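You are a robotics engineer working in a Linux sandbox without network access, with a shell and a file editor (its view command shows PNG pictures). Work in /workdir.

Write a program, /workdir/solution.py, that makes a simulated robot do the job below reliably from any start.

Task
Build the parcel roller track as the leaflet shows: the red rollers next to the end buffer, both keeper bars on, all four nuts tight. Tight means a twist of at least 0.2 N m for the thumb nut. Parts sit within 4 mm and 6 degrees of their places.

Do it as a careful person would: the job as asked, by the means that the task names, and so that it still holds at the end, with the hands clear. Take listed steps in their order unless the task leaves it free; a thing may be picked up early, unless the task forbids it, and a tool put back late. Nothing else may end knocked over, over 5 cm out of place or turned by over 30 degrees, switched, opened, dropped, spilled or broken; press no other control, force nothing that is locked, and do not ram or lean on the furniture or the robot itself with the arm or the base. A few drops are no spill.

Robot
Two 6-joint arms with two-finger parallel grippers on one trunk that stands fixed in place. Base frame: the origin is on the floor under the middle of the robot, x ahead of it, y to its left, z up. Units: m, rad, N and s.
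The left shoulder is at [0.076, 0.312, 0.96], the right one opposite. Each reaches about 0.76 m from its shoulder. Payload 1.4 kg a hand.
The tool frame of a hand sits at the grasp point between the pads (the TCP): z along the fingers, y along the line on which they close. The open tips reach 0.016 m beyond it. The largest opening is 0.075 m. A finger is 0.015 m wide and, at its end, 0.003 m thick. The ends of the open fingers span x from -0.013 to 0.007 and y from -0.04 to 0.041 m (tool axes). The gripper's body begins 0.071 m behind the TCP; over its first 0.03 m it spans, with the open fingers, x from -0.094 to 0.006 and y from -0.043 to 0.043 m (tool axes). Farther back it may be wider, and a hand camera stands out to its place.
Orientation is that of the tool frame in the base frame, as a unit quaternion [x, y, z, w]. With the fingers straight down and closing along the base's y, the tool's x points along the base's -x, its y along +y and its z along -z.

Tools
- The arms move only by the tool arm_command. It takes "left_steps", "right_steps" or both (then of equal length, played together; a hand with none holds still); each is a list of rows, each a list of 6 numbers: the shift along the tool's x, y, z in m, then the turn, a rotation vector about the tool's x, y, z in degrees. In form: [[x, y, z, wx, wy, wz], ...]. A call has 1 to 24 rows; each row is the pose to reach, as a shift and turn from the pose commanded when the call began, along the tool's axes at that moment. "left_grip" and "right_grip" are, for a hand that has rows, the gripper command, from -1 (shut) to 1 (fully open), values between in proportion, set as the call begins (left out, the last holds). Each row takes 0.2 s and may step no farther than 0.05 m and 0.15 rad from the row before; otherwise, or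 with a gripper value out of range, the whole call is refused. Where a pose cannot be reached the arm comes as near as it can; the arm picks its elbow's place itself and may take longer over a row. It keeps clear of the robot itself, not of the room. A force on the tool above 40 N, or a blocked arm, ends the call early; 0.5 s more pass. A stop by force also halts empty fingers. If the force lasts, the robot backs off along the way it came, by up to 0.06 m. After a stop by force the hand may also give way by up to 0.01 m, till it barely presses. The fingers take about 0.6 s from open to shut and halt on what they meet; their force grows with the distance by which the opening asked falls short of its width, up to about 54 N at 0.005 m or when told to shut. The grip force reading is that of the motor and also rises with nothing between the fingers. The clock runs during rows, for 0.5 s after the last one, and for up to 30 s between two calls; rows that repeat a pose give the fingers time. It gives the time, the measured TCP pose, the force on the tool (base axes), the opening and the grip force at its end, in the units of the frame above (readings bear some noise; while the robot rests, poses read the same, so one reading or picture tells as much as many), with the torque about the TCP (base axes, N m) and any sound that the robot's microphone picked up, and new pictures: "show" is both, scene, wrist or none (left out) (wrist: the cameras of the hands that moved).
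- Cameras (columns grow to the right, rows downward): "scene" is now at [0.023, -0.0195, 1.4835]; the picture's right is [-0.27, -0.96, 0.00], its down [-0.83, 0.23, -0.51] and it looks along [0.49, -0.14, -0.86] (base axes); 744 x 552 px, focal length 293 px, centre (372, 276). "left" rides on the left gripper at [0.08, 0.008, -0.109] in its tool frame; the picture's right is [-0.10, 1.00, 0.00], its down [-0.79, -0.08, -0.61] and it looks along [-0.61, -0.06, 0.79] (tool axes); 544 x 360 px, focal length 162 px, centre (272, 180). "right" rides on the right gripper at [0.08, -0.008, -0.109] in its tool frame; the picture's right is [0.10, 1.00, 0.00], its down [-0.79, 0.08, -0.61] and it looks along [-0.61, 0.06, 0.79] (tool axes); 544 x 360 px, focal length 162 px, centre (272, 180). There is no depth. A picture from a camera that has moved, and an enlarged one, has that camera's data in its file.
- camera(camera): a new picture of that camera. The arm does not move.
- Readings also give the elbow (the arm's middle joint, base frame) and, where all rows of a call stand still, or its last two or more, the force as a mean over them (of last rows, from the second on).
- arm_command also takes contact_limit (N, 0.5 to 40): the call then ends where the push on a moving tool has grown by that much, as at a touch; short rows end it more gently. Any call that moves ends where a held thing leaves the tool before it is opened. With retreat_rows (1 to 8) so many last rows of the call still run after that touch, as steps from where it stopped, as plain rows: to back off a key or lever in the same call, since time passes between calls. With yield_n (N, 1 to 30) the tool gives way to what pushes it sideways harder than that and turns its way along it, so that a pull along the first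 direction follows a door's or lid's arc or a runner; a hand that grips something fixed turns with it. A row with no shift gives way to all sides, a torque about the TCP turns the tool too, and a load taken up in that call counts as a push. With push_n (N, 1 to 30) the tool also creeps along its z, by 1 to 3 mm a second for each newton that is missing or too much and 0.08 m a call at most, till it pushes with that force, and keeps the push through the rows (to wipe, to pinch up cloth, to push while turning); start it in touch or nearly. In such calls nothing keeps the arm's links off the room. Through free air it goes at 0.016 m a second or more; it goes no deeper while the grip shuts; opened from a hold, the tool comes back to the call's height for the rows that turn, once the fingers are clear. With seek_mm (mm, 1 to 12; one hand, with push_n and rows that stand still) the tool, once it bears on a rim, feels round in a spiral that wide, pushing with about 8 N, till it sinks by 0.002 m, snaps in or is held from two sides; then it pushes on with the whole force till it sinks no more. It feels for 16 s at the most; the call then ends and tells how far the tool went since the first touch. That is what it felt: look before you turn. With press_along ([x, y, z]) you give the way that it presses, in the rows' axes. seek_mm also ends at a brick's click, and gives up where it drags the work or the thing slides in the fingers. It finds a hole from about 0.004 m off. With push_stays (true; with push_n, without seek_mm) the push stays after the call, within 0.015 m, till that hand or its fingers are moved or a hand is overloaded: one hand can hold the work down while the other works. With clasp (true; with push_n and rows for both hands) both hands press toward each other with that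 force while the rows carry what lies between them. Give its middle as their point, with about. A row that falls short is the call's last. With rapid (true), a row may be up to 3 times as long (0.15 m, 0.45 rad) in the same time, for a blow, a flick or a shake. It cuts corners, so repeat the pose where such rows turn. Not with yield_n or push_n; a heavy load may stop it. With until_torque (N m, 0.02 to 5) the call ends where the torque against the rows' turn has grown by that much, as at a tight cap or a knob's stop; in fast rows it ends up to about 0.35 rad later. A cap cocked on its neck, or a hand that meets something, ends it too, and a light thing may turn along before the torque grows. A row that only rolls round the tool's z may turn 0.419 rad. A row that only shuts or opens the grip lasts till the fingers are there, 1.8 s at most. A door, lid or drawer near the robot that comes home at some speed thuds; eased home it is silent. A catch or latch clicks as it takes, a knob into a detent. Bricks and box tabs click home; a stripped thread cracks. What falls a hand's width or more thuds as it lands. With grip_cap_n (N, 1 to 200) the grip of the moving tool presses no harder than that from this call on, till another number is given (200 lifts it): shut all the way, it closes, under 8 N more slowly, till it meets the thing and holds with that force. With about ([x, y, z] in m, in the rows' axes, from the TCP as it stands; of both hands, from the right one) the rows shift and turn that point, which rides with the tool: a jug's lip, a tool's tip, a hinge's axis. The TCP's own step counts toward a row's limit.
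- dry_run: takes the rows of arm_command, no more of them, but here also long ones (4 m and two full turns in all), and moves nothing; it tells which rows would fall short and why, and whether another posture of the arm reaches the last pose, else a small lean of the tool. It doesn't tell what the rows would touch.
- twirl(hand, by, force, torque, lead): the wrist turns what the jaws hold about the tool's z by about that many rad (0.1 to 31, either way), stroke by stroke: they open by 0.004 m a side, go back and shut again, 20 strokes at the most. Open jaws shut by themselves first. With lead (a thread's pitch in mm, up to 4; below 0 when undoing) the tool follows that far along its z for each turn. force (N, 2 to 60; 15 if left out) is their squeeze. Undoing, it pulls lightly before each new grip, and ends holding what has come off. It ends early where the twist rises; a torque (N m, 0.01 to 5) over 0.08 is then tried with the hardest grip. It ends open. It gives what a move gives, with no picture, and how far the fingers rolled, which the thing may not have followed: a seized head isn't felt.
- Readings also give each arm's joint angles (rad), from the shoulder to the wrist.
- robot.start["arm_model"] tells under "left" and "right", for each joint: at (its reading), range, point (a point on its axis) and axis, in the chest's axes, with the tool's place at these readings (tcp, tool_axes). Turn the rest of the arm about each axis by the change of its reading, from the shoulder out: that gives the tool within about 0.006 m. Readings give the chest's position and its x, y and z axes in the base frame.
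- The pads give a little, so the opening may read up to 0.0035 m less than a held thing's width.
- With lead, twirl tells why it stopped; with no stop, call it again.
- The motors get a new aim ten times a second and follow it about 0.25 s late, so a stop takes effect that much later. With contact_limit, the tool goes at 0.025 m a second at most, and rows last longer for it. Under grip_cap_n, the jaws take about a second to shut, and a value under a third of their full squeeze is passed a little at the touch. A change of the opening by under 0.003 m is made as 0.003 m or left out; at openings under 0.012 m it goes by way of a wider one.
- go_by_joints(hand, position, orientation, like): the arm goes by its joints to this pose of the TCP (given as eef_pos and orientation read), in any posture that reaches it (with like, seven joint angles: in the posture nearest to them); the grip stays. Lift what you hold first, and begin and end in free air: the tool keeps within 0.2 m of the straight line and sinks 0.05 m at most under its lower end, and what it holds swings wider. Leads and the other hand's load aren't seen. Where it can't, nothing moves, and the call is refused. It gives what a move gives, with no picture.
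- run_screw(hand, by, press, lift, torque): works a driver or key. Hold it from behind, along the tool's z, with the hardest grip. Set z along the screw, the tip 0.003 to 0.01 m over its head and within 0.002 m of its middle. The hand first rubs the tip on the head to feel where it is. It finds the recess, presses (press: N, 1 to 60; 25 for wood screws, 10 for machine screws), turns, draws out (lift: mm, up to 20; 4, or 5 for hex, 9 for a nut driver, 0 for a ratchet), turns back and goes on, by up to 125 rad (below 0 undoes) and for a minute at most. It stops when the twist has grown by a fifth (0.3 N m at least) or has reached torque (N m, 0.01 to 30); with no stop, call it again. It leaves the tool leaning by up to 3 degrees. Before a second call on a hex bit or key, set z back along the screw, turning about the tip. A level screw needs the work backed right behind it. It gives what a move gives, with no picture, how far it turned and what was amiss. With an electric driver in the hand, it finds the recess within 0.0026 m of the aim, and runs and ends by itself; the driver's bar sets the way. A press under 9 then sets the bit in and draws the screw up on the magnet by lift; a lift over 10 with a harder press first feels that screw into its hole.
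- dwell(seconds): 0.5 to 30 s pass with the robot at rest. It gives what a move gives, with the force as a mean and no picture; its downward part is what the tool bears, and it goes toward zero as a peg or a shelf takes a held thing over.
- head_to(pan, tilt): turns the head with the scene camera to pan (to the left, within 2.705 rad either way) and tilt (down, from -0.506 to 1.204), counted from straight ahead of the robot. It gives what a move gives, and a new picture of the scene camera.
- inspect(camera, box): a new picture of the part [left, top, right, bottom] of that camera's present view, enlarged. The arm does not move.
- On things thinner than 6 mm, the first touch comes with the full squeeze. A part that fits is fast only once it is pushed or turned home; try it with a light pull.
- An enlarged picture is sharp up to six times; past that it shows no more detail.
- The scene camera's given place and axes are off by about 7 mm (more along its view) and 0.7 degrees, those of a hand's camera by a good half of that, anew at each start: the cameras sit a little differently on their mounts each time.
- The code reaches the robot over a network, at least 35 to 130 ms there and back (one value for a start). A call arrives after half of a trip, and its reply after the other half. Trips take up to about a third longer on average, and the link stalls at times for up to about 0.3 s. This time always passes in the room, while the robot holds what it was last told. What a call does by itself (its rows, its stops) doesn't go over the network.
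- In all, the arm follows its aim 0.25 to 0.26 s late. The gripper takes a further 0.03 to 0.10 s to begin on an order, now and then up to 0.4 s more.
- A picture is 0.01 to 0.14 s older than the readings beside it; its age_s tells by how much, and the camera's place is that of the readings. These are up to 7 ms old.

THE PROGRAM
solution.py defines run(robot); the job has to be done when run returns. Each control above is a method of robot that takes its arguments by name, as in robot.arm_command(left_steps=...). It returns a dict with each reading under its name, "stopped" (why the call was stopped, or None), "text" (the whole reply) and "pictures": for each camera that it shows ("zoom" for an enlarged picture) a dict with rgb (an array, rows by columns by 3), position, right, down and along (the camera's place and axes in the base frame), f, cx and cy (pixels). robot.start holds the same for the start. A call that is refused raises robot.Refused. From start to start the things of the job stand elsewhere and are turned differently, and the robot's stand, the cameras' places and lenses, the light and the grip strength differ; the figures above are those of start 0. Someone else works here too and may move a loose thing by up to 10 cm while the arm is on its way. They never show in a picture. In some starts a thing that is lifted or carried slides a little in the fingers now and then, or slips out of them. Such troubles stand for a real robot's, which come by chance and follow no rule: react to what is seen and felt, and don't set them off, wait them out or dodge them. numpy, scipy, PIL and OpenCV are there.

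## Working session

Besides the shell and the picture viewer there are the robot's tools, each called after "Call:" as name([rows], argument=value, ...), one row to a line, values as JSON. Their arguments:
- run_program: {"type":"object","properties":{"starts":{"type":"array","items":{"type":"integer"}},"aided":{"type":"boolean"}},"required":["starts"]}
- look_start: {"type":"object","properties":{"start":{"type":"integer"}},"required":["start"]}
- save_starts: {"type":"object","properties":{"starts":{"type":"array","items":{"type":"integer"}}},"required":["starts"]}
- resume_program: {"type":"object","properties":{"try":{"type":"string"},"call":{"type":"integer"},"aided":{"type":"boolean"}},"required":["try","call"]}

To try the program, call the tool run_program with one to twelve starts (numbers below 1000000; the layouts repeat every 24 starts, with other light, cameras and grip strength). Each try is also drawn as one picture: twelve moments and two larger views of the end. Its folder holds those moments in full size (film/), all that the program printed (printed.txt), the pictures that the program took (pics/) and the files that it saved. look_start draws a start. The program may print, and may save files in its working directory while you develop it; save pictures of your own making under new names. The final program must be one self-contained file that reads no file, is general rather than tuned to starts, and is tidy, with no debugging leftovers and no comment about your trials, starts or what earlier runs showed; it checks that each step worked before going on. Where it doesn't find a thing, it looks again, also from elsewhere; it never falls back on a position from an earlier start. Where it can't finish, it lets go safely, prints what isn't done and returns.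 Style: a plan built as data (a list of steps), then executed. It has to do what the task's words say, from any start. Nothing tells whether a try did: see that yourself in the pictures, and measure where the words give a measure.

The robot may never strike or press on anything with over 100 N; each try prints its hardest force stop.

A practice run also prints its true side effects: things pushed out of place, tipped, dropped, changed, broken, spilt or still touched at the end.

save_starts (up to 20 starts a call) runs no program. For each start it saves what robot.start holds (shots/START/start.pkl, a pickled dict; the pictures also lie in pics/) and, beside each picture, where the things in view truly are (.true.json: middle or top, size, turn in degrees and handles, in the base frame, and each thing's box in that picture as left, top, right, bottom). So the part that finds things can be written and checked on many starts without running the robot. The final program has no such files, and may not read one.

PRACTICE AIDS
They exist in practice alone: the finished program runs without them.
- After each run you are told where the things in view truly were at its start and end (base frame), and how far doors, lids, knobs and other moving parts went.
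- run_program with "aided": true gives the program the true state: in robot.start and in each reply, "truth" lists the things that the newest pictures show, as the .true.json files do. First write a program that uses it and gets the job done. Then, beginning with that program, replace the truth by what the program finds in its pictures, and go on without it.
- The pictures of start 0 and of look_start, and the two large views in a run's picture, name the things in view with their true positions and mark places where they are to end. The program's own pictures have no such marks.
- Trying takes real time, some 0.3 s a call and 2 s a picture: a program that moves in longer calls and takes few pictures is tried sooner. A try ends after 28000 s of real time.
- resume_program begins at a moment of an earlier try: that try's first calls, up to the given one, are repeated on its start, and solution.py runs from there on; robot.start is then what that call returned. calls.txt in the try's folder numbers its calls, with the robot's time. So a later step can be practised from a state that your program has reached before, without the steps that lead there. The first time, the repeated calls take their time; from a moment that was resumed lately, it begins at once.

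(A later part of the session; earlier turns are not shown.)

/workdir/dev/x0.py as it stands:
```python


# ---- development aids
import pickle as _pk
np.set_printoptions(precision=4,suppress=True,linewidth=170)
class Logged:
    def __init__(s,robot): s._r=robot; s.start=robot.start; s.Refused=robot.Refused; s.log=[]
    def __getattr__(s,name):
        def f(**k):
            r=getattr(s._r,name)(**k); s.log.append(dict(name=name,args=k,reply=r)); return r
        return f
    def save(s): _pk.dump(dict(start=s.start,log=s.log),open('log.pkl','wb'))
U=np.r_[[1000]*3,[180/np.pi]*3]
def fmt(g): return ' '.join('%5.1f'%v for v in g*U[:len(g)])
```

View /tmp/m.png

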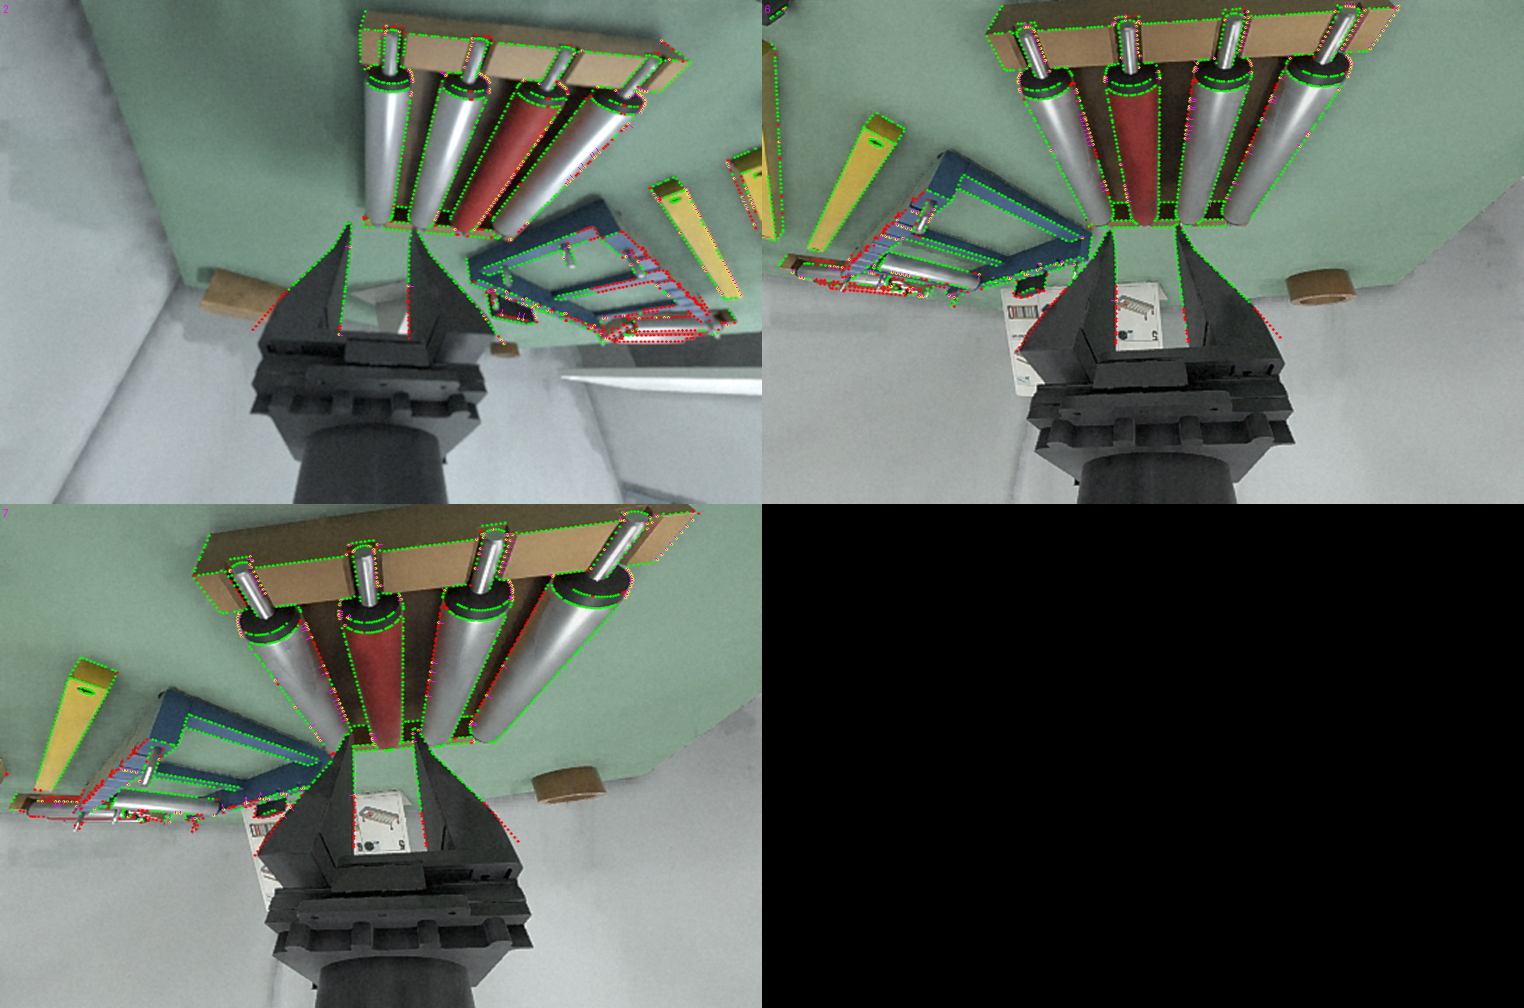

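```bash
cd /workdir/dev && ls -la && wc -l p*.py && cat mk.sh && cat p1_geom.py p2_shape.py p3_parts.py
```

```text
total 220
drwxr-xr-x 3 agent agent  4096 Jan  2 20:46 .
drwxr-xr-x 7 agent agent  4096 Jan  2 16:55 ..
-rw-r--r-- 1 agent agent 32404 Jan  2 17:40 an1.pkl
-rw-r--r-- 1 agent agent  1126 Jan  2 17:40 an1.py
-rw-r--r-- 1 agent agent  1329 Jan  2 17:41 an2.py
-rw-r--r-- 1 agent agent  3136 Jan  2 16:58 base0.py
-rw-r--r-- 1 agent agent  1381 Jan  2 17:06 cal1.py
-rw-r--r-- 1 agent agent  5617 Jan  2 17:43 cal2.pkl
-rw-r--r-- 1 agent agent  4288 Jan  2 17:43 cal2.py
-rw-r--r-- 1 agent agent  2583 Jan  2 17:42 cal3.py
-rw-r--r-- 1 agent agent  1621 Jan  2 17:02 col.py
-rw-r--r-- 1 agent agent  1304 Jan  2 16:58 e1.py
-rw-r--r-- 1 agent agent  2199 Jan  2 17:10 e2.py
-rw-r--r-- 1 agent agent   771 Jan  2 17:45 e3.py
-rw-r--r-- 1 agent agent   384 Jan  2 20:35 e4.py
-rw-r--r-- 1 agent agent   480 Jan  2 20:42 e5.py
-rw-r--r-- 1 agent agent  1544 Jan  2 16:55 kin0.py
-rw-r--r-- 1 agent agent  1275 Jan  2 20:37 lib.py
-rwxr-xr-x 1 agent agent   252 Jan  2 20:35 mk.sh
-rw-r--r-- 1 agent agent  2809 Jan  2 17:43 models0.py
-rw-r--r-- 1 agent agent   983 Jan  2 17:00 mont.py
drwxr-xr-x 2 agent agent  4096 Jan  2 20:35 old
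-rw-r--r-- 1 agent agent  1430 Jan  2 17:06 p1_geom.py
-rw-r--r-- 1 agent agent  8451 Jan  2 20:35 p2_shape.py
-rw-r--r-- 1 agent agent  3771 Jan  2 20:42 p3_parts.py
-rw-r--r-- 1 agent agent 11656 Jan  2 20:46 p4_see.py
-rw-r--r-- 1 agent agent  3253 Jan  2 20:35 p5_arm.py
-rw-r--r-- 1 agent agent  6709 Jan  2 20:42 p6_robot.py
-rw-r--r-- 1 agent agent 12613 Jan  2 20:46 p7_scene.py
-rw-r--r-- 1 agent agent  6144 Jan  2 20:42 p8_moves.py
-rw-r--r-- 1 agent agent  5599 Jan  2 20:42 p9_job.py
-rw-r--r-- 1 agent agent  1840 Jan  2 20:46 replay.py
-rw-r--r-- 1 agent agent   764 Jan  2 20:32 t_a.py
-rw-r--r-- 1 agent agent  1051 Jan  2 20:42 t_plan.py
-rw-r--r-- 1 agent agent  1156 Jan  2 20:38 t_survey.py
-rw-r--r-- 1 agent agent   547 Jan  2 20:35 x0.py
   68 p1_geom.py
  158 p2_shape.py
  107 p3_parts.py
  224 p4_see.py
   60 p5_arm.py
  143 p6_robot.py
  234 p7_scene.py
  130 p8_moves.py
  103 p9_job.py
 1227 total
#!/bin/bash
# mk.sh [experiment.py]: builds ../solution.py
cd /workdir/dev; if [ -n "$1" ]; then cat p[0-9]*.py x0.py $1 > ../solution.py; else cat p[0-9]*.py > ../solution.py; fi; python3 -c "import ast;ast.parse(open('/workdir/solution.py').read())"
import cv2
import numpy as np
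from scipy.spatial.transform import Rotation

MM = 0.001
DEG = np.pi / 180
EX, EY, EZ = np.eye(3)
HANDS = ("left", "right")


# ---------------------------------------------------------------- rigid motions (4 x 4 matrices)

def unit(v):
    v = np.asarray(v, float)
    return v / np.maximum(np.linalg.norm(v, axis=-1, keepdims=True), 1e-12)


def turn(rotvec):
    return Rotation.from_rotvec(rotvec).as_matrix()


def turn_of(R):
    return Rotation.from_matrix(R[:3, :3]).as_rotvec()


def pose(p=(0, 0, 0), R=np.eye(3)):
    T = np.eye(4)
    T[:3, :3], T[:3, 3] = R[:3, :3], p
    return T


def flat_pose(p, yaw):
    return pose(p, turn(EZ * yaw))


def inv(T):
    return pose(-T[:3, :3].T @ T[:3, 3], T[:3, :3].T)


def apply(T, points):
    return np.asarray(points, float) @ T[:3, :3].T + T[:3, 3]


def shifted(T, shift):
    return pose(T[:3, 3] + shift, T)


def nudged(T, step):
    """T shifted by step[:3] and turned about its own origin by step[3:], both in the outer axes."""
    return pose(T[:3, 3] + step[:3], turn(step[3:]) @ T[:3, :3])


def gap(A, B):
    """The step that takes pose A to pose B."""
    return np.r_[B[:3, 3] - A[:3, 3], turn_of(B[:3, :3] @ A[:3, :3].T)]


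def yaw_of(T):
    return np.arctan2(T[1, 0], T[0, 0])


def wrap(angle, period=2 * np.pi):
    return (angle + period / 2) % period - period / 2


def length(v):
    return float(np.linalg.norm(v))


# ---------------------------------------------------------------- shapes

TABLE, BLUE, YELLOW, WOOD, RED, STEEL, BLACK, HOLE, HAND = range(9)


class Shape:
    """A rigid thing made of convex blocks and round pieces, with points along its edges (sizes given in mm)."""

    SPACING = 1.5 * MM
    FACES = 10

    def __init__(self):
        self.planes, self.block_colours, self.rounds, self.holes = [], [], [], []
        self.points, self.tangents, self.corners = [], [], []

    def line(self, a, b):
        n = max(1, int(length(b - a) / self.SPACING))
        self.points.append(a + np.outer((np.arange(n) + 0.5) / n, b - a))
        self.tangents.append(np.tile(unit(b - a), (n, 1)))

    def circle(self, centre, axis, radius):
        e1 = unit(np.cross(axis, EX if abs(axis[0]) < 0.9 else EY))
        e2 = np.cross(axis, e1)
        a = np.linspace(0, 2 * np.pi, max(24, int(radius * 2 * np.pi / MM)), endpoint=False)[:, None]
        self.points.append(centre + radius * (np.cos(a) * e1 + np.sin(a) * e2))
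        self.tangents.append(np.cos(a) * e2 - np.sin(a) * e1)

    def block(self, colour, near, far, edges_above=-np.inf):
        """The convex body between two matching polygons; edges that lie wholly below edges_above are not used."""
        near, far = np.array(near, float) * MM, np.array(far, float) * MM
        n, middle = len(near), (near.mean(0) + far.mean(0)) / 2
        faces = [near[:3], far[:3]] + [np.array([near[i], near[(i + 1) % n], far[i]]) for i in range(n)]
        planes = []
        for a, b, c in faces:
            normal = unit(np.cross(b - a, c - a))
            normal *= np.sign(normal @ (a - middle))
            planes.append(np.r_[normal, normal @ a])
        self.planes.append(planes + planes[:1] * (self.FACES - len(planes)))
        self.block_colours.append(colour)
        self.corners += [near, far]
        for i in range(n):
            for a, b in ((near[i], near[i - 1]), (far[i], far[i - 1]), (near[i], far[i])):
                if max(a[2], b[2]) > edges_above * MM:
                    self.line(a, b)

    def wall(self, colour, outline, y, edges_above=-np.inf):
        """An outline in x and z, drawn out from y[0] to y[1]."""
        self.block(colour, *([(x, side, z) for x, z in outline] for side in y), edges_above)

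    def box(self, colour, x, y, z, edges_above=-np.inf):
        self.wall(colour, [(x[0], z[0]), (x[1], z[0]), (x[1], z[1]), (x[0], z[1])], y, edges_above)

    def round(self, colour, a, b, radius, end_radius=None, rims=(True, True)):
        a, b = np.array(a, float) * MM, np.array(b, float) * MM
        radii = radius * MM, (end_radius or radius) * MM
        self.rounds.append((a, b, *radii, colour))
        self.corners += [np.array([p + s * max(radii) for p in (a, b) for s in (-1, 1)])]
        for centre, r, wanted in zip((a, b), radii, rims):
            if wanted:
                self.circle(centre, unit(b - a), r)

    def hole(self, centre, radius):
        """The mouth of a hole along z."""
        self.holes.append((np.array(centre, float) * MM, radius * MM))
        self.circle(self.holes[-1][0], EZ, radius * MM)

    def done(self):
        self.planes = np.array(self.planes).reshape(-1, self.FACES, 4)
        self.block_colours = np.array(self.block_colours, int)
        self.points, self.tangents = np.vstack(self.points), np.vstack(self.tangents)
        corners = np.vstack(self.corners)
        self.low, self.high = corners.min(0), corners.max(0)
        return self

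    def edges(self, eye):
        """Points and tangents of all edges, with the outlines of the round pieces as seen from eye."""
        points, tangents = [self.points], [self.tangents]
        for a, b, r0, r1, _ in self.rounds:
            axis = unit(b - a)
            out = eye - a - axis * ((eye - a) @ axis)
            along = (eye - a) @ axis / length(b - a)
            cos = (r0 + (r1 - r0) * along) / max(length(out), 1e-9)
            n = int(length(b - a) / self.SPACING)
            if abs(cos) < 1 and n:
                for side in (-1, 1):
                    radial = unit(out) * cos + side * np.cross(axis, unit(out)) * np.sqrt(1 - cos ** 2)
                    p, q = a + r0 * radial, b + r1 * radial
                    points.append(p + np.outer((np.arange(n) + 0.5) / n, q - p))
                    tangents.append(np.tile(unit(q - p), (n, 1)))
        return np.vstack(points), np.vstack(tangents)

    def cast(self, eye, rays):
        """Where the rays from eye first meet the shape: distance, colour and normal."""
        depth, colour, normal = np.full(len(rays), np.inf), np.zeros(len(rays), int), np.zeros((len(rays), 3))
        safe = np.where(np.abs(rays) < 1e-9, 1e-9, rays)
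        t0, t1 = (self.low - eye) / safe, (self.high - eye) / safe
        near = np.flatnonzero(np.maximum(np.minimum(t0, t1).max(1), 0) <= np.maximum(t0, t1).min(1) + 1e-6)
        if not len(near):
            return depth, colour, normal
        d, rows = rays[near], np.arange(len(near))

        def keep(t, c, n):
            better = t < depth[near]
            i = near[better]
            depth[i], colour[i], normal[i] = t[better], np.broadcast_to(c, t.shape)[better], n[better]

        if len(self.planes):
            normals = self.planes[..., :3].transpose(1, 0, 2)
            room = (self.planes[..., 3] - self.planes[..., :3] @ eye).T[:, None, :].astype(np.float32)
            speed = (d @ normals.transpose(0, 2, 1)).astype(np.float32)
            t = room / np.where(np.abs(speed) < 1e-9, 1e-9, speed)
            entries = np.where(speed <= -1e-9, t, -np.inf)
            enter, leave = entries.max(0), np.where(speed > -1e-9, t, np.inf).min(0)
            enter = np.where((enter < leave) & (enter > 0), enter, np.inf)
            block = enter.argmin(1)
            keep(enter[rows, block], self.block_colours[block], normals[entries[:, rows, block].argmax(0), block])
        for a, b, r0, r1, c in self.rounds:
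            axis, size, o = unit(b - a), length(b - a), eye - a
            slope, oa, da = (r1 - r0) / size, o @ axis, d @ axis
            oc, dc, r = o - oa * axis, d - np.outer(da, axis), r0 + slope * oa
            qa, qb, qc = (dc ** 2).sum(1) - (slope * da) ** 2, dc @ oc - r * slope * da, oc @ oc - r ** 2
            disc = qb ** 2 - qa * qc
            t = (-qb - np.sqrt(np.maximum(disc, 0))) / np.where(np.abs(qa) < 1e-12, 1e-12, qa)
            h = oa + t * da
            keep(np.where((disc > 0) & (t > 0) & (h >= 0) & (h <= size), t, np.inf), c,
                 unit(unit(oc + t[:, None] * dc) - slope * axis))
            if not 0 <= oa <= size:
                level, radius, facing = (0, r0, -axis) if oa < 0 else (size, r1, axis)
                t = (level - oa) / np.where(np.abs(da) < 1e-9, 1e-9, da)
                inside = np.linalg.norm(oc + t[:, None] * dc, axis=1) < radius
                keep(np.where(inside & (t > 0), t, np.inf), c, np.tile(facing, (len(d), 1)))
        hit = near[np.isfinite(depth[near])]
        for centre, radius in self.holes:
            spot = eye + rays[hit] * depth[hit, None] - centre
            colour[hit[(np.hypot(spot[:, 0], spot[:, 1]) < radius) & (np.abs(spot[:, 2]) < 0.2 * MM)]] = HOLE
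        return depth, colour, normal

    def distance(self, points):
        """About how far each point is outside the shape (below 0: inside)."""
        best = np.full(len(points), np.inf)
        if len(self.planes):
            best = (self.planes[..., :3] @ points.T - self.planes[..., 3:]).max(1).min(0)
        for a, b, r0, r1, _ in self.rounds:
            along = (points - a) @ unit(b - a)
            out = np.linalg.norm(points - a - np.outer(along, unit(b - a)), axis=1) - max(r0, r1)
            best = np.minimum(best, np.maximum(out, np.maximum(-along, along - length(b - a))))
        return best

    def comb(self, colour, x, y, z, slots, slot_width, slot_floor, bevel):
        """A rail along x with bevelled slots across its top."""
        self.box(colour, x, y, (z[0], slot_floor), z[0])
        ends = [x[0]] + [s + side * slot_width / 2 for s in slots for side in (-1, 1)] + [x[1]]
        for a, b in zip(ends[::2], ends[1::2]):
            rise = [(b, z[1])] if b == x[1] else [(b, z[1] - bevel[1]), (b - bevel[0], z[1])]
            fall = [(a, z[1])] if a == x[0] else [(a + bevel[0], z[1]), (a, z[1] - bevel[1])]
            self.wall(colour, [(a, slot_floor), (b, slot_floor)] + rise + fall, y, slot_floor)


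# ---------------------------------------------------------------- the kit (sizes in mm)

SLOTS = -171.5 + 45 * np.arange(8)          # along the frame, towards the end buffer
STUDS = (-201, 173)
RAIL_Y, RAIL_TOP, SLOT_FLOOR, AXLE_Z, STUD_TOP = 75, 45, 36, 40, 74
PIN_X, PIN_Y, PIN_TOP, TIE_TOP = 201.3, 35, 58, 30
TIES = ((-214, -189, 18), (-26.5, -1.5, 18), (188.5, 214, TIE_TOP))
RACK_SLOTS, RACK_AXLE_Z = 45 * (np.arange(4) - 1.5), 24.7
BAR_HOLE = 187


def frame_shape():
    s = Shape()
    for side in (-1, 1):
        y = side * RAIL_Y
        s.comb(BLUE, (-214, 214), (y - 8, y + 8), (4, RAIL_TOP), SLOTS, 9, SLOT_FLOOR, (2, 2))
        for x in STUDS:
            s.round(STEEL, (x, y, RAIL_TOP), (x, y, STUD_TOP - 0.5), 2.9, rims=(False, False))
        s.round(STEEL, (PIN_X, side * PIN_Y, TIE_TOP), (PIN_X, side * PIN_Y, PIN_TOP - 1), 4, rims=(False, False))
    for *x, top in TIES:
        s.box(BLUE, x, (8 - RAIL_Y, RAIL_Y - 8), (4, top), 4)
    return s.done()


def rack_shape():
    s = Shape()
    s.box(WOOD, (-84, 84), (-69, 69), (0, 6), 0)
    for y in ((-83, -69), (69, 83)):
        s.comb(WOOD, (-84, 84), y, (0, 28), RACK_SLOTS, 10, 20.7, (1.5, 1.5))
    return s.done()


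def roller_shape(colour):
    s = Shape()
    s.round(colour, (0, -61.2, 0), (0, 61.2, 0), 14.1)
    for side in (-1, 1):
        s.round(BLACK, (0, side * 61.2, 0), (0, side * 64.6, 0), 14.1, 12.7, rims=(False, True))
        s.round(STEEL, (0, side * 64.6, 0), (0, side * 81.7, 0), 3.8, rims=(False, True))
    return s.done()


def bar_shape():
    s = Shape()
    s.box(YELLOW, (-198, 198), (-8, 8), (-8, 8))
    for x in (-BAR_HOLE, BAR_HOLE):
        s.hole((x, 0, 8), 3.5)
    return s.done()


def buffer_shape():
    s = Shape()
    s.box(BLACK, (-11, 11), (-50, 50), (-25, 25))
    for y in (-PIN_Y, PIN_Y):
        s.hole((0, y, 25), 4.5)
    return s.done()


def nut_shape():
    s = Shape()
    s.round(BLACK, (0, 0, -6), (0, 0, 9), 13.3, rims=(False, True))
    s.hole((0, 0, 9), 3.2)
    return s.done()


# A finger of a shut hand, in the tool's axes: at each z, its span in x and in y.
FINGER = np.array([(16, 6.4, -5.7, 0.1, 2.8), (-10.4, 6.4, -29.3, 1, 7.5), (-46.9, 7.4, -52.4, 2.4, 21.8),
                   (-65.2, 4.3, -52.1, 3.3, 29.4)])


def finger_shape(side):
    sections = [[(x, side * y, z) for x, y in ((near, pad), (far, pad), (far, back), (near, back))]
                for z, near, far, pad, back in FINGER]
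    s = Shape()
    for a, b in zip(sections, sections[1:]):
        s.block(HAND, a, b)
    return s.done()


def gripper_shape():
    s = Shape()
    s.box(HAND, (-96, 8), (-50, 50), (-101, -64))
    s.round(HAND, (-44, 0, -101), (-44, 0, -210), 40)
    return s.done()


def finger_skin():
    points = []
    for z in np.r_[16:-12:-4, -16:-66:-8]:
        near, far, pad, back = (np.interp(-z, -FINGER[:, 0], column) for column in FINGER.T[1:])
        points += [(x, y, z) for x in np.linspace(near, far, 8) for y in (pad, back)]
    return np.array(points) * MM


def hand_skin(opening):
    """Points all over the parts of a hand that come near the work: fingers, gripper and camera."""
    finger = FINGER_SKIN + EY * opening / 2
    return np.vstack([finger, finger * (1, -1, 1), GRIPPER_SKIN])


FINGER_SKIN = finger_skin()
GRIPPER_SKIN = MM * np.array([(x, y, -70) for x in range(-96, 9, 13) for y in range(-45, 46, 15)]
                             + [(x, y, z) for x, z in ((96, -97), (80, -109), (110, -115)) for y in range(-30, 31, 10)])
SHAPES = {"frame": frame_shape(), "rack": rack_shape(), "steel": roller_shape(STEEL), "red": roller_shape(RED),
          "bar": bar_shape(), "buffer": buffer_shape(), "nut": nut_shape(), "hand": gripper_shape()}
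FINGERS = {side: finger_shape(side) for side in (-1, 1)}
```

```bash
cd /workdir/dev && cat p4_see.py p5_arm.py
```

```text
# ---------------------------------------------------------------- pictures and the fit of shapes to them

class Thing:
    """Something with a pose T, and mostly a shape. It moves with its parent: the table, a rack, the frame or a hand."""

    def __init__(self, kind, T, parent=None, shape=None):
        self.kind, self.shape = kind, shape or SHAPES.get(kind)
        self.parent, self.local = None, None
        self.seen, self.sought, self.cov = 0, 0, None
        self.put(T, parent)

    def put(self, T, parent=None):
        self.parent = parent or self.parent
        self.local = inv(self.parent.T) @ T if self.parent else T

    @property
    def T(self):
        return self.parent.T @ self.local if self.parent else self.local

    @property
    def p(self):
        return self.T[:3, 3]

    @property
    def line(self):
        """The thing itself and all that it rides on."""
        return [self] + (self.parent.line if self.parent else [])

    @property
    def share(self):
        """The share of its visible edges that the last fit found where they should be."""
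        return self.seen / max(self.sought, 1)


def told_pose(shot):
    axes = np.array([shot["right"], shot["down"], shot["along"]], float).T
    return pose(shot["position"], Rotation.from_matrix(axes).as_matrix())


def table_colour(rgb):
    x = rgb[::3, ::3].reshape(-1, 3).astype(float) + 1
    green = (x[:, 1] > 1.12 * x[:, 0]) & (x[:, 1] > 1.04 * x[:, 2]) & (x[:, 1] < 1.35 * x[:, 2]) & (x[:, 1] > 50)
    return np.median(x[green], 0) if green.mean() > 0.02 else None


def likeness(rgb, green):
    """For each colour in the last axis: how much it looks like TABLE, BLUE, ... (0 to 1), judged against the table."""
    def over(x, edge, width):
        return np.clip((x - edge) / width + 0.5, 0, 1)

    log = np.log((rgb + 4) / (green + 4))
    a, b, light = log[..., 0] - log[..., 1], log[..., 2] - log[..., 1], log.mean(-1)
    blue = over(b - a, 0.3, 0.2)
    red = over(a, 0.72, 0.2)
    yellow = over(-b - a, 0.05, 0.2) * over(-b, 0.3, 0.15)
    wood = over(a - b, 0.3, 0.15) * over(a, 0.22, 0.1) * (1 - yellow) * (1 - red)
    table = over(-np.hypot(a, b), -0.15, 0.1) * over(light, -1.1, 0.3)
    plain = (1 - blue) * (1 - red) * (1 - yellow)
    steel = plain * over(light, -0.8, 0.3) * (1 - 0.7 * table) * (1 - 0.7 * wood)
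    black = plain * over(-light, 0.45, 0.25) * (1 - 0.7 * table)
    return np.stack([table, blue, yellow, wood, red, steel, black, over(-light, 0, 0.4), black], -1)


class Picture:
    def __init__(self, shot, camera, green):
        self.camera = camera
        self.rgb = shot["rgb"][..., :3].astype(np.float32)
        self.f, self.centre = shot["f"], np.array([shot["cx"], shot["cy"]], float)
        self.size = np.array(self.rgb.shape[1::-1])
        self.green = green
        self.blurred = {}

    def project(self, points):
        """Pixels of points that are given in the camera's axes."""
        return self.centre + self.f * points[..., :2] / np.maximum(points[..., 2:], 1e-3)

    def rays(self, pixels):
        pixels = np.asarray(pixels, float)
        return unit(np.concatenate([(pixels - self.centre) / self.f, np.ones_like(pixels[..., :1])], -1))

    def sample(self, pixels, scale):
        if scale not in self.blurred:
            self.blurred[scale] = cv2.GaussianBlur(self.rgb, (0, 0), 0.6 * scale)
        grid = (pixels - 0.5).astype(np.float32)
        return cv2.remap(self.blurred[scale], grid, None, cv2.INTER_LINEAR, borderMode=cv2.BORDER_REPLICATE)

    def place(self, things):
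        """The things' shapes with their poses in the camera's axes."""
        view = inv(self.camera.T)
        return [(thing.shape, view @ thing.T) for thing in things]


def cast(placed, rays):
    """First hits of the camera's rays on (shape, pose in the camera's axes) pairs: depth, colour, normal."""
    depth, colour, normal = np.full(len(rays), np.inf), np.full(len(rays), TABLE), np.zeros((len(rays), 3))
    for shape, T in placed:
        t, c, n = shape.cast(inv(T)[:3, 3], rays @ T[:3, :3])
        better = t < depth
        depth[better], colour[better], normal[better] = t[better], c[better], n[better] @ T[:3, :3].T
    return depth, colour, normal


def visible_edges(picture, placed, wanted, scale, most=400):
    """Edge points of placed[i], i in wanted, that the picture should show, with the colours on their two sides."""
    owner, local, seen_at, across = [], [], [], []
    for i in wanted:
        shape, T = placed[i]
        points, tangents = shape.edges(inv(T)[:3, 3])
        X = apply(T, points)
        pixels = picture.project(X)
        run = picture.project(X + MM * tangents @ T[:3, :3].T) - pixels
        speed = np.linalg.norm(run, axis=1)
        ok = np.flatnonzero((X[:, 2] > 0.02) & (speed > 0.2 * picture.f * MM / np.maximum(X[:, 2], 0.02))
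                            & np.all((pixels > 4 * scale) & (pixels < picture.size - 4 * scale), 1))
        steps = np.cumsum(np.minimum(speed[ok] * Shape.SPACING / MM, 3 * scale))
        if len(ok):
            ok = ok[np.unique((steps / max(3 * scale, steps[-1] / (3 * most))).astype(int), return_index=True)[1]]
        owner.append(np.full(len(ok), i))
        local.append(points[ok])
        seen_at.append(X[ok])
        across.append(unit(run[ok][:, ::-1] * [1, -1]))
    owner, local, X, across = (np.concatenate(v) for v in (owner, local, seen_at, across))
    ok = cast(placed, unit(X))[0] > np.linalg.norm(X, axis=1) - 0.4 * MM
    owner, local, X, across = owner[ok], local[ok], X[ok], across[ok]
    offsets = np.array([-2.2 * scale, -0.1, 0.1, 2.2 * scale])[:, None, None]
    depth, colour, normal = cast(placed, picture.rays(picture.project(X) + offsets * across).reshape(-1, 3))
    depth, colour, normal = depth.reshape(4, -1), colour.reshape(4, -1), normal.reshape(4, -1, 3)
    rise = (normal[3] - normal[0]) @ picture.camera.T[2, :3]
    finger = np.array([shape in FINGERS.values() for shape, _ in placed])[owner]
    plain = (colour[0] == colour[1]) & (colour[2] == colour[3]) & (finger | np.all(colour != HAND, 0))
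    crease = ((normal[1] * normal[2]).sum(1) < 0.9) & (np.abs(rise) > 0.5) & (colour[0] != STEEL) & ~finger
    ok = plain & ((colour[0] != colour[3]) | crease)
    sign = np.where(colour[0] == colour[3], np.sign(rise), 0) + (colour[0] == HOLE) - 1 * (colour[3] == HOLE)
    return owner[ok], local[ok], X[ok], across[ok], colour[0][ok], colour[3][ok], sign[ok]


def find_edges(picture, pixels, across, before, after, sign, scale, reach):
    """Searches across each expected edge for a step between its two colours. Gives pixels and which were found."""
    reach = np.broadcast_to(reach, len(pixels))[:, None]
    n = int(np.ceil(reach.max() / scale * 2))
    offsets = np.arange(-n - 6, n + 7) * scale / 2
    line = pixels[:, None] + offsets[:, None] * across[:, None]
    side = (across[:, ::-1] * [1, -1])[:, None] * scale
    profile = sum(picture.sample(line + k * side, scale) for k in (-1, 0, 1)) / 3
    like = likeness(profile, picture.green)
    root = np.sqrt(profile + 4)
    step = root[:, 7:-3] - root[:, 3:-7]
    strength = np.where(sign[:, None] == 0, np.linalg.norm(step, axis=2), step.sum(2) * sign[:, None] / 1.73)
    rows = np.arange(len(pixels))
    gate = like[rows, 1:-11, before] * like[rows, 11:-1, after]
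    lower, middle, upper = strength[:, :-2], strength[:, 1:-1], strength[:, 2:]
    peak = (middle >= lower) & (middle > upper) & (middle > 0.3) & (gate > 0.2) & (np.abs(offsets[6:-6]) <= reach)
    score = peak * gate * middle / (middle + 1.5) * np.exp(-0.5 * (offsets[6:-6] / (0.7 * reach)) ** 2)
    best = score.argmax(1)
    lower, middle, upper = lower[rows, best], middle[rows, best], upper[rows, best]
    fine = np.clip((upper - lower) / np.maximum(2 * (2 * middle - lower - upper), 1e-6), -0.5, 0.5)
    return pixels + (offsets[6 + best] + fine * scale / 2)[:, None] * across, score[rows, best] > 0


def fit(pictures, things, doubts, slack, wanted=None):
    """Moves all that is in doubt (things, cameras, what carries them) until the things' edges match the pictures.

    doubts tells how far each may be off, in shifts and turns along its own axes; slack, how far (rad) each round
    searches. Only the edges of the wanted things count (left out: all but the robot); the others just hide.
    """
    free = list(doubts)
    prior = [thing.local for thing in free]
    weight = 1 / np.square(np.concatenate([doubts[thing] for thing in free]))
    wanted = wanted or [thing for thing in things if thing.kind not in ("hand", "finger")]
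    indices = [things.index(thing) for thing in wanted]

    def misses(picture, owner, local, found, across, moves):
        stack, camera = np.array([thing.T for thing in things])[owner], picture.camera.T
        points = np.einsum("nij,nj->ni", stack[:, :3, :3], local) + stack[:, :3, 3]
        X = apply(inv(camera), points)
        z = np.maximum(X[:, 2], 1e-3)
        pull = np.c_[across, -(across * X[:, :2]).sum(1) / z] * (picture.f / z)[:, None] @ camera[:3, :3].T
        J = np.zeros((len(X), len(weight)))
        for k, thing in enumerate(free):
            rows, T = np.flatnonzero(moves[owner, k]), thing.T
            own = pull[rows] @ T[:3, :3] * moves[owner[rows], k, None]
            J[rows, 6 * k:6 * k + 6] = np.c_[own, np.cross(apply(inv(T), points[rows]), own)]
        return ((found - picture.project(X)) * across).sum(1), J

    for angle in slack:
        matches, sought = [], np.zeros(len(things), int)
        for picture in pictures:
            scale = int(np.clip(angle * picture.f / 12, 1, 3))
            owner, local, X, across, *looks = visible_edges(picture, picture.place(things), indices, scale)
            if len(owner):
                reach = np.maximum(3, angle * picture.f * np.clip(0.18 / X[:, 2], 1, 3))
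                found, ok = find_edges(picture, picture.project(X), across, *looks, scale, reach)
                moves = np.array([[(f in thing.line) - (f in picture.camera.line) for f in free] for thing in things])
                matches.append((picture, reach[ok], owner[ok], local[ok], found[ok], across[ok], moves))
                sought += np.bincount(owner, minlength=len(things))
        for narrowing in (0.6, 0.4, 0.25, 0.15, 0.1):
            offs = [inv(thing.local) @ P for thing, P in zip(free, prior)]
            pull = weight * np.concatenate([np.r_[off[:3, 3], turn_of(off)] for off in offs])
            normal, seen = np.diag(weight), np.zeros(len(things), int)
            for picture, reach, *match in matches:
                miss, J = misses(picture, *match)
                width = np.maximum(0.6, narrowing * reach)
                w = 0.1 / width ** 2 / (1 + (miss / width) ** 2) ** 2
                normal += J.T @ (J * w[:, None])
                pull += J.T @ (w * miss)
                seen += np.bincount(match[0][np.abs(miss) < np.maximum(1.5, 0.3 * reach)], minlength=len(things))
            for thing, step in zip(free, np.linalg.solve(normal, pull).reshape(-1, 6)):
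                thing.local = thing.local @ pose(step[:3], turn(step[3:]))
    for i in indices:
        things[i].seen, things[i].sought = seen[i], sought[i]
    cov = np.linalg.inv(normal)
    for k, thing in enumerate(free):
        thing.cov = cov[6 * k:6 * k + 6, 6 * k:6 * k + 6]
    return seen.sum() / max(sought.sum(), 1)


def doubt(shift, angle):
    """Doubt along and about a thing's x, y and z, given in mm and degrees."""
    return np.maximum(np.r_[np.broadcast_to(shift, 3) * MM, np.broadcast_to(angle, 3) * DEG], 1e-6)


def flat_doubt(shift, angle):
    return doubt((shift, shift, 0), (0, 0, angle))


# ---------------------------------------------------------------- an arm's kinematics

def skew(v):
    return np.array([[0, -v[2], v[1]], [v[2], 0, -v[0]], [-v[1], v[0], 0]])


class Chain:
    """Forward and inverse kinematics from the arm model that the robot gives at the start."""

    STRAIGHT = np.array([0, 1, 0, 0, 1, 0]) * np.pi / 2     # the arm points ahead, level

    def __init__(self, start, side):
        model = start["arm_model"][side]
        chest = pose(start["chest position"], np.array(start["chest axes"]).T)
        self.joints = [i for i, (low, high) in enumerate(model["range"]) if high > low]
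        self.rest = np.array(model["at"])[self.joints]
        self.low, self.high = np.array(model["range"])[self.joints].T
        self.points = apply(chest, model["point"])[self.joints]
        self.axes = unit(np.array(model["axis"])[self.joints] @ chest[:3, :3].T)
        self.tool = chest @ pose(model["tcp"], Rotation.from_matrix(np.array(model["tool_axes"]).T).as_matrix())
        self.tool, self.points, self.axes = self.posture(self.STRAIGHT)
        self.rest = self.STRAIGHT
        self.base, self.shoulder, elbow, self.wrist, yaw_point, roll_point = self.points
        self.crossing = np.array([yaw_point[0], self.base[1], roll_point[2]])
        self.sense = np.round((self.axes * [EZ, EY, EY, EY, EZ, EX]).sum(1))
        self.upper, self.lower = (complex(*v[::2]) for v in (elbow - self.shoulder, self.wrist - elbow))

    def posture(self, q):
        """The tool's pose, and each joint's point and axis."""
        R, t, points, axes = np.eye(3), np.zeros(3), [], []
        for point, axis, spin in zip(self.points, self.axes, turn(self.axes * (q - self.rest)[:, None])):
            points.append(R @ point + t)
            axes.append(R @ axis)
            R = R @ spin
            t = points[-1] - R @ point
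        return pose(t, R) @ self.tool, np.array(points), np.array(axes)

    def jacobian(self, q):
        T, points, axes = self.posture(q)
        return np.vstack([np.cross(axes, T[:3, 3] - points).T, axes.T])

    def solve(self, T):
        """The joint angles for a tool pose, and the room left (m of reach; 10 degrees of a joint count as 0.03)."""
        moved = T @ inv(self.tool)
        crossing = apply(moved, self.crossing)
        swing = np.arctan2(*(crossing - self.base)[1::-1])
        R = turn(-EZ * swing) @ moved[:3, :3]
        pitch, roll = np.arctan2(-R[2, 0], R[0, 0]), np.arctan2(-R[1, 2], R[1, 1])
        side = np.arcsin(np.clip(R[1, 0], -1, 1))
        out = length((crossing - self.base)[:2]) - (self.shoulder - self.base)[0]
        span = complex(out, crossing[2] - self.shoulder[2])
        span -= complex(*(self.crossing - self.wrist)[::2]) * np.exp(-1j * pitch)
        a, b = abs(self.upper), abs(self.lower)
        bend = np.arccos(np.clip((abs(span) ** 2 - a * a - b * b) / (2 * a * b), -1, 1))
        lift = np.angle(span / (a + b * np.exp(-1j * bend)))
        shoulder, elbow = np.angle(self.upper) - lift, bend + np.angle(self.lower / self.upper)
        q = self.STRAIGHT + self.sense * [swing, shoulder, elbow, pitch - shoulder - elbow, side, roll]
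        return q, min(a + b - abs(span), 0.17 * np.minimum(q - self.low, self.high - q).min())
```

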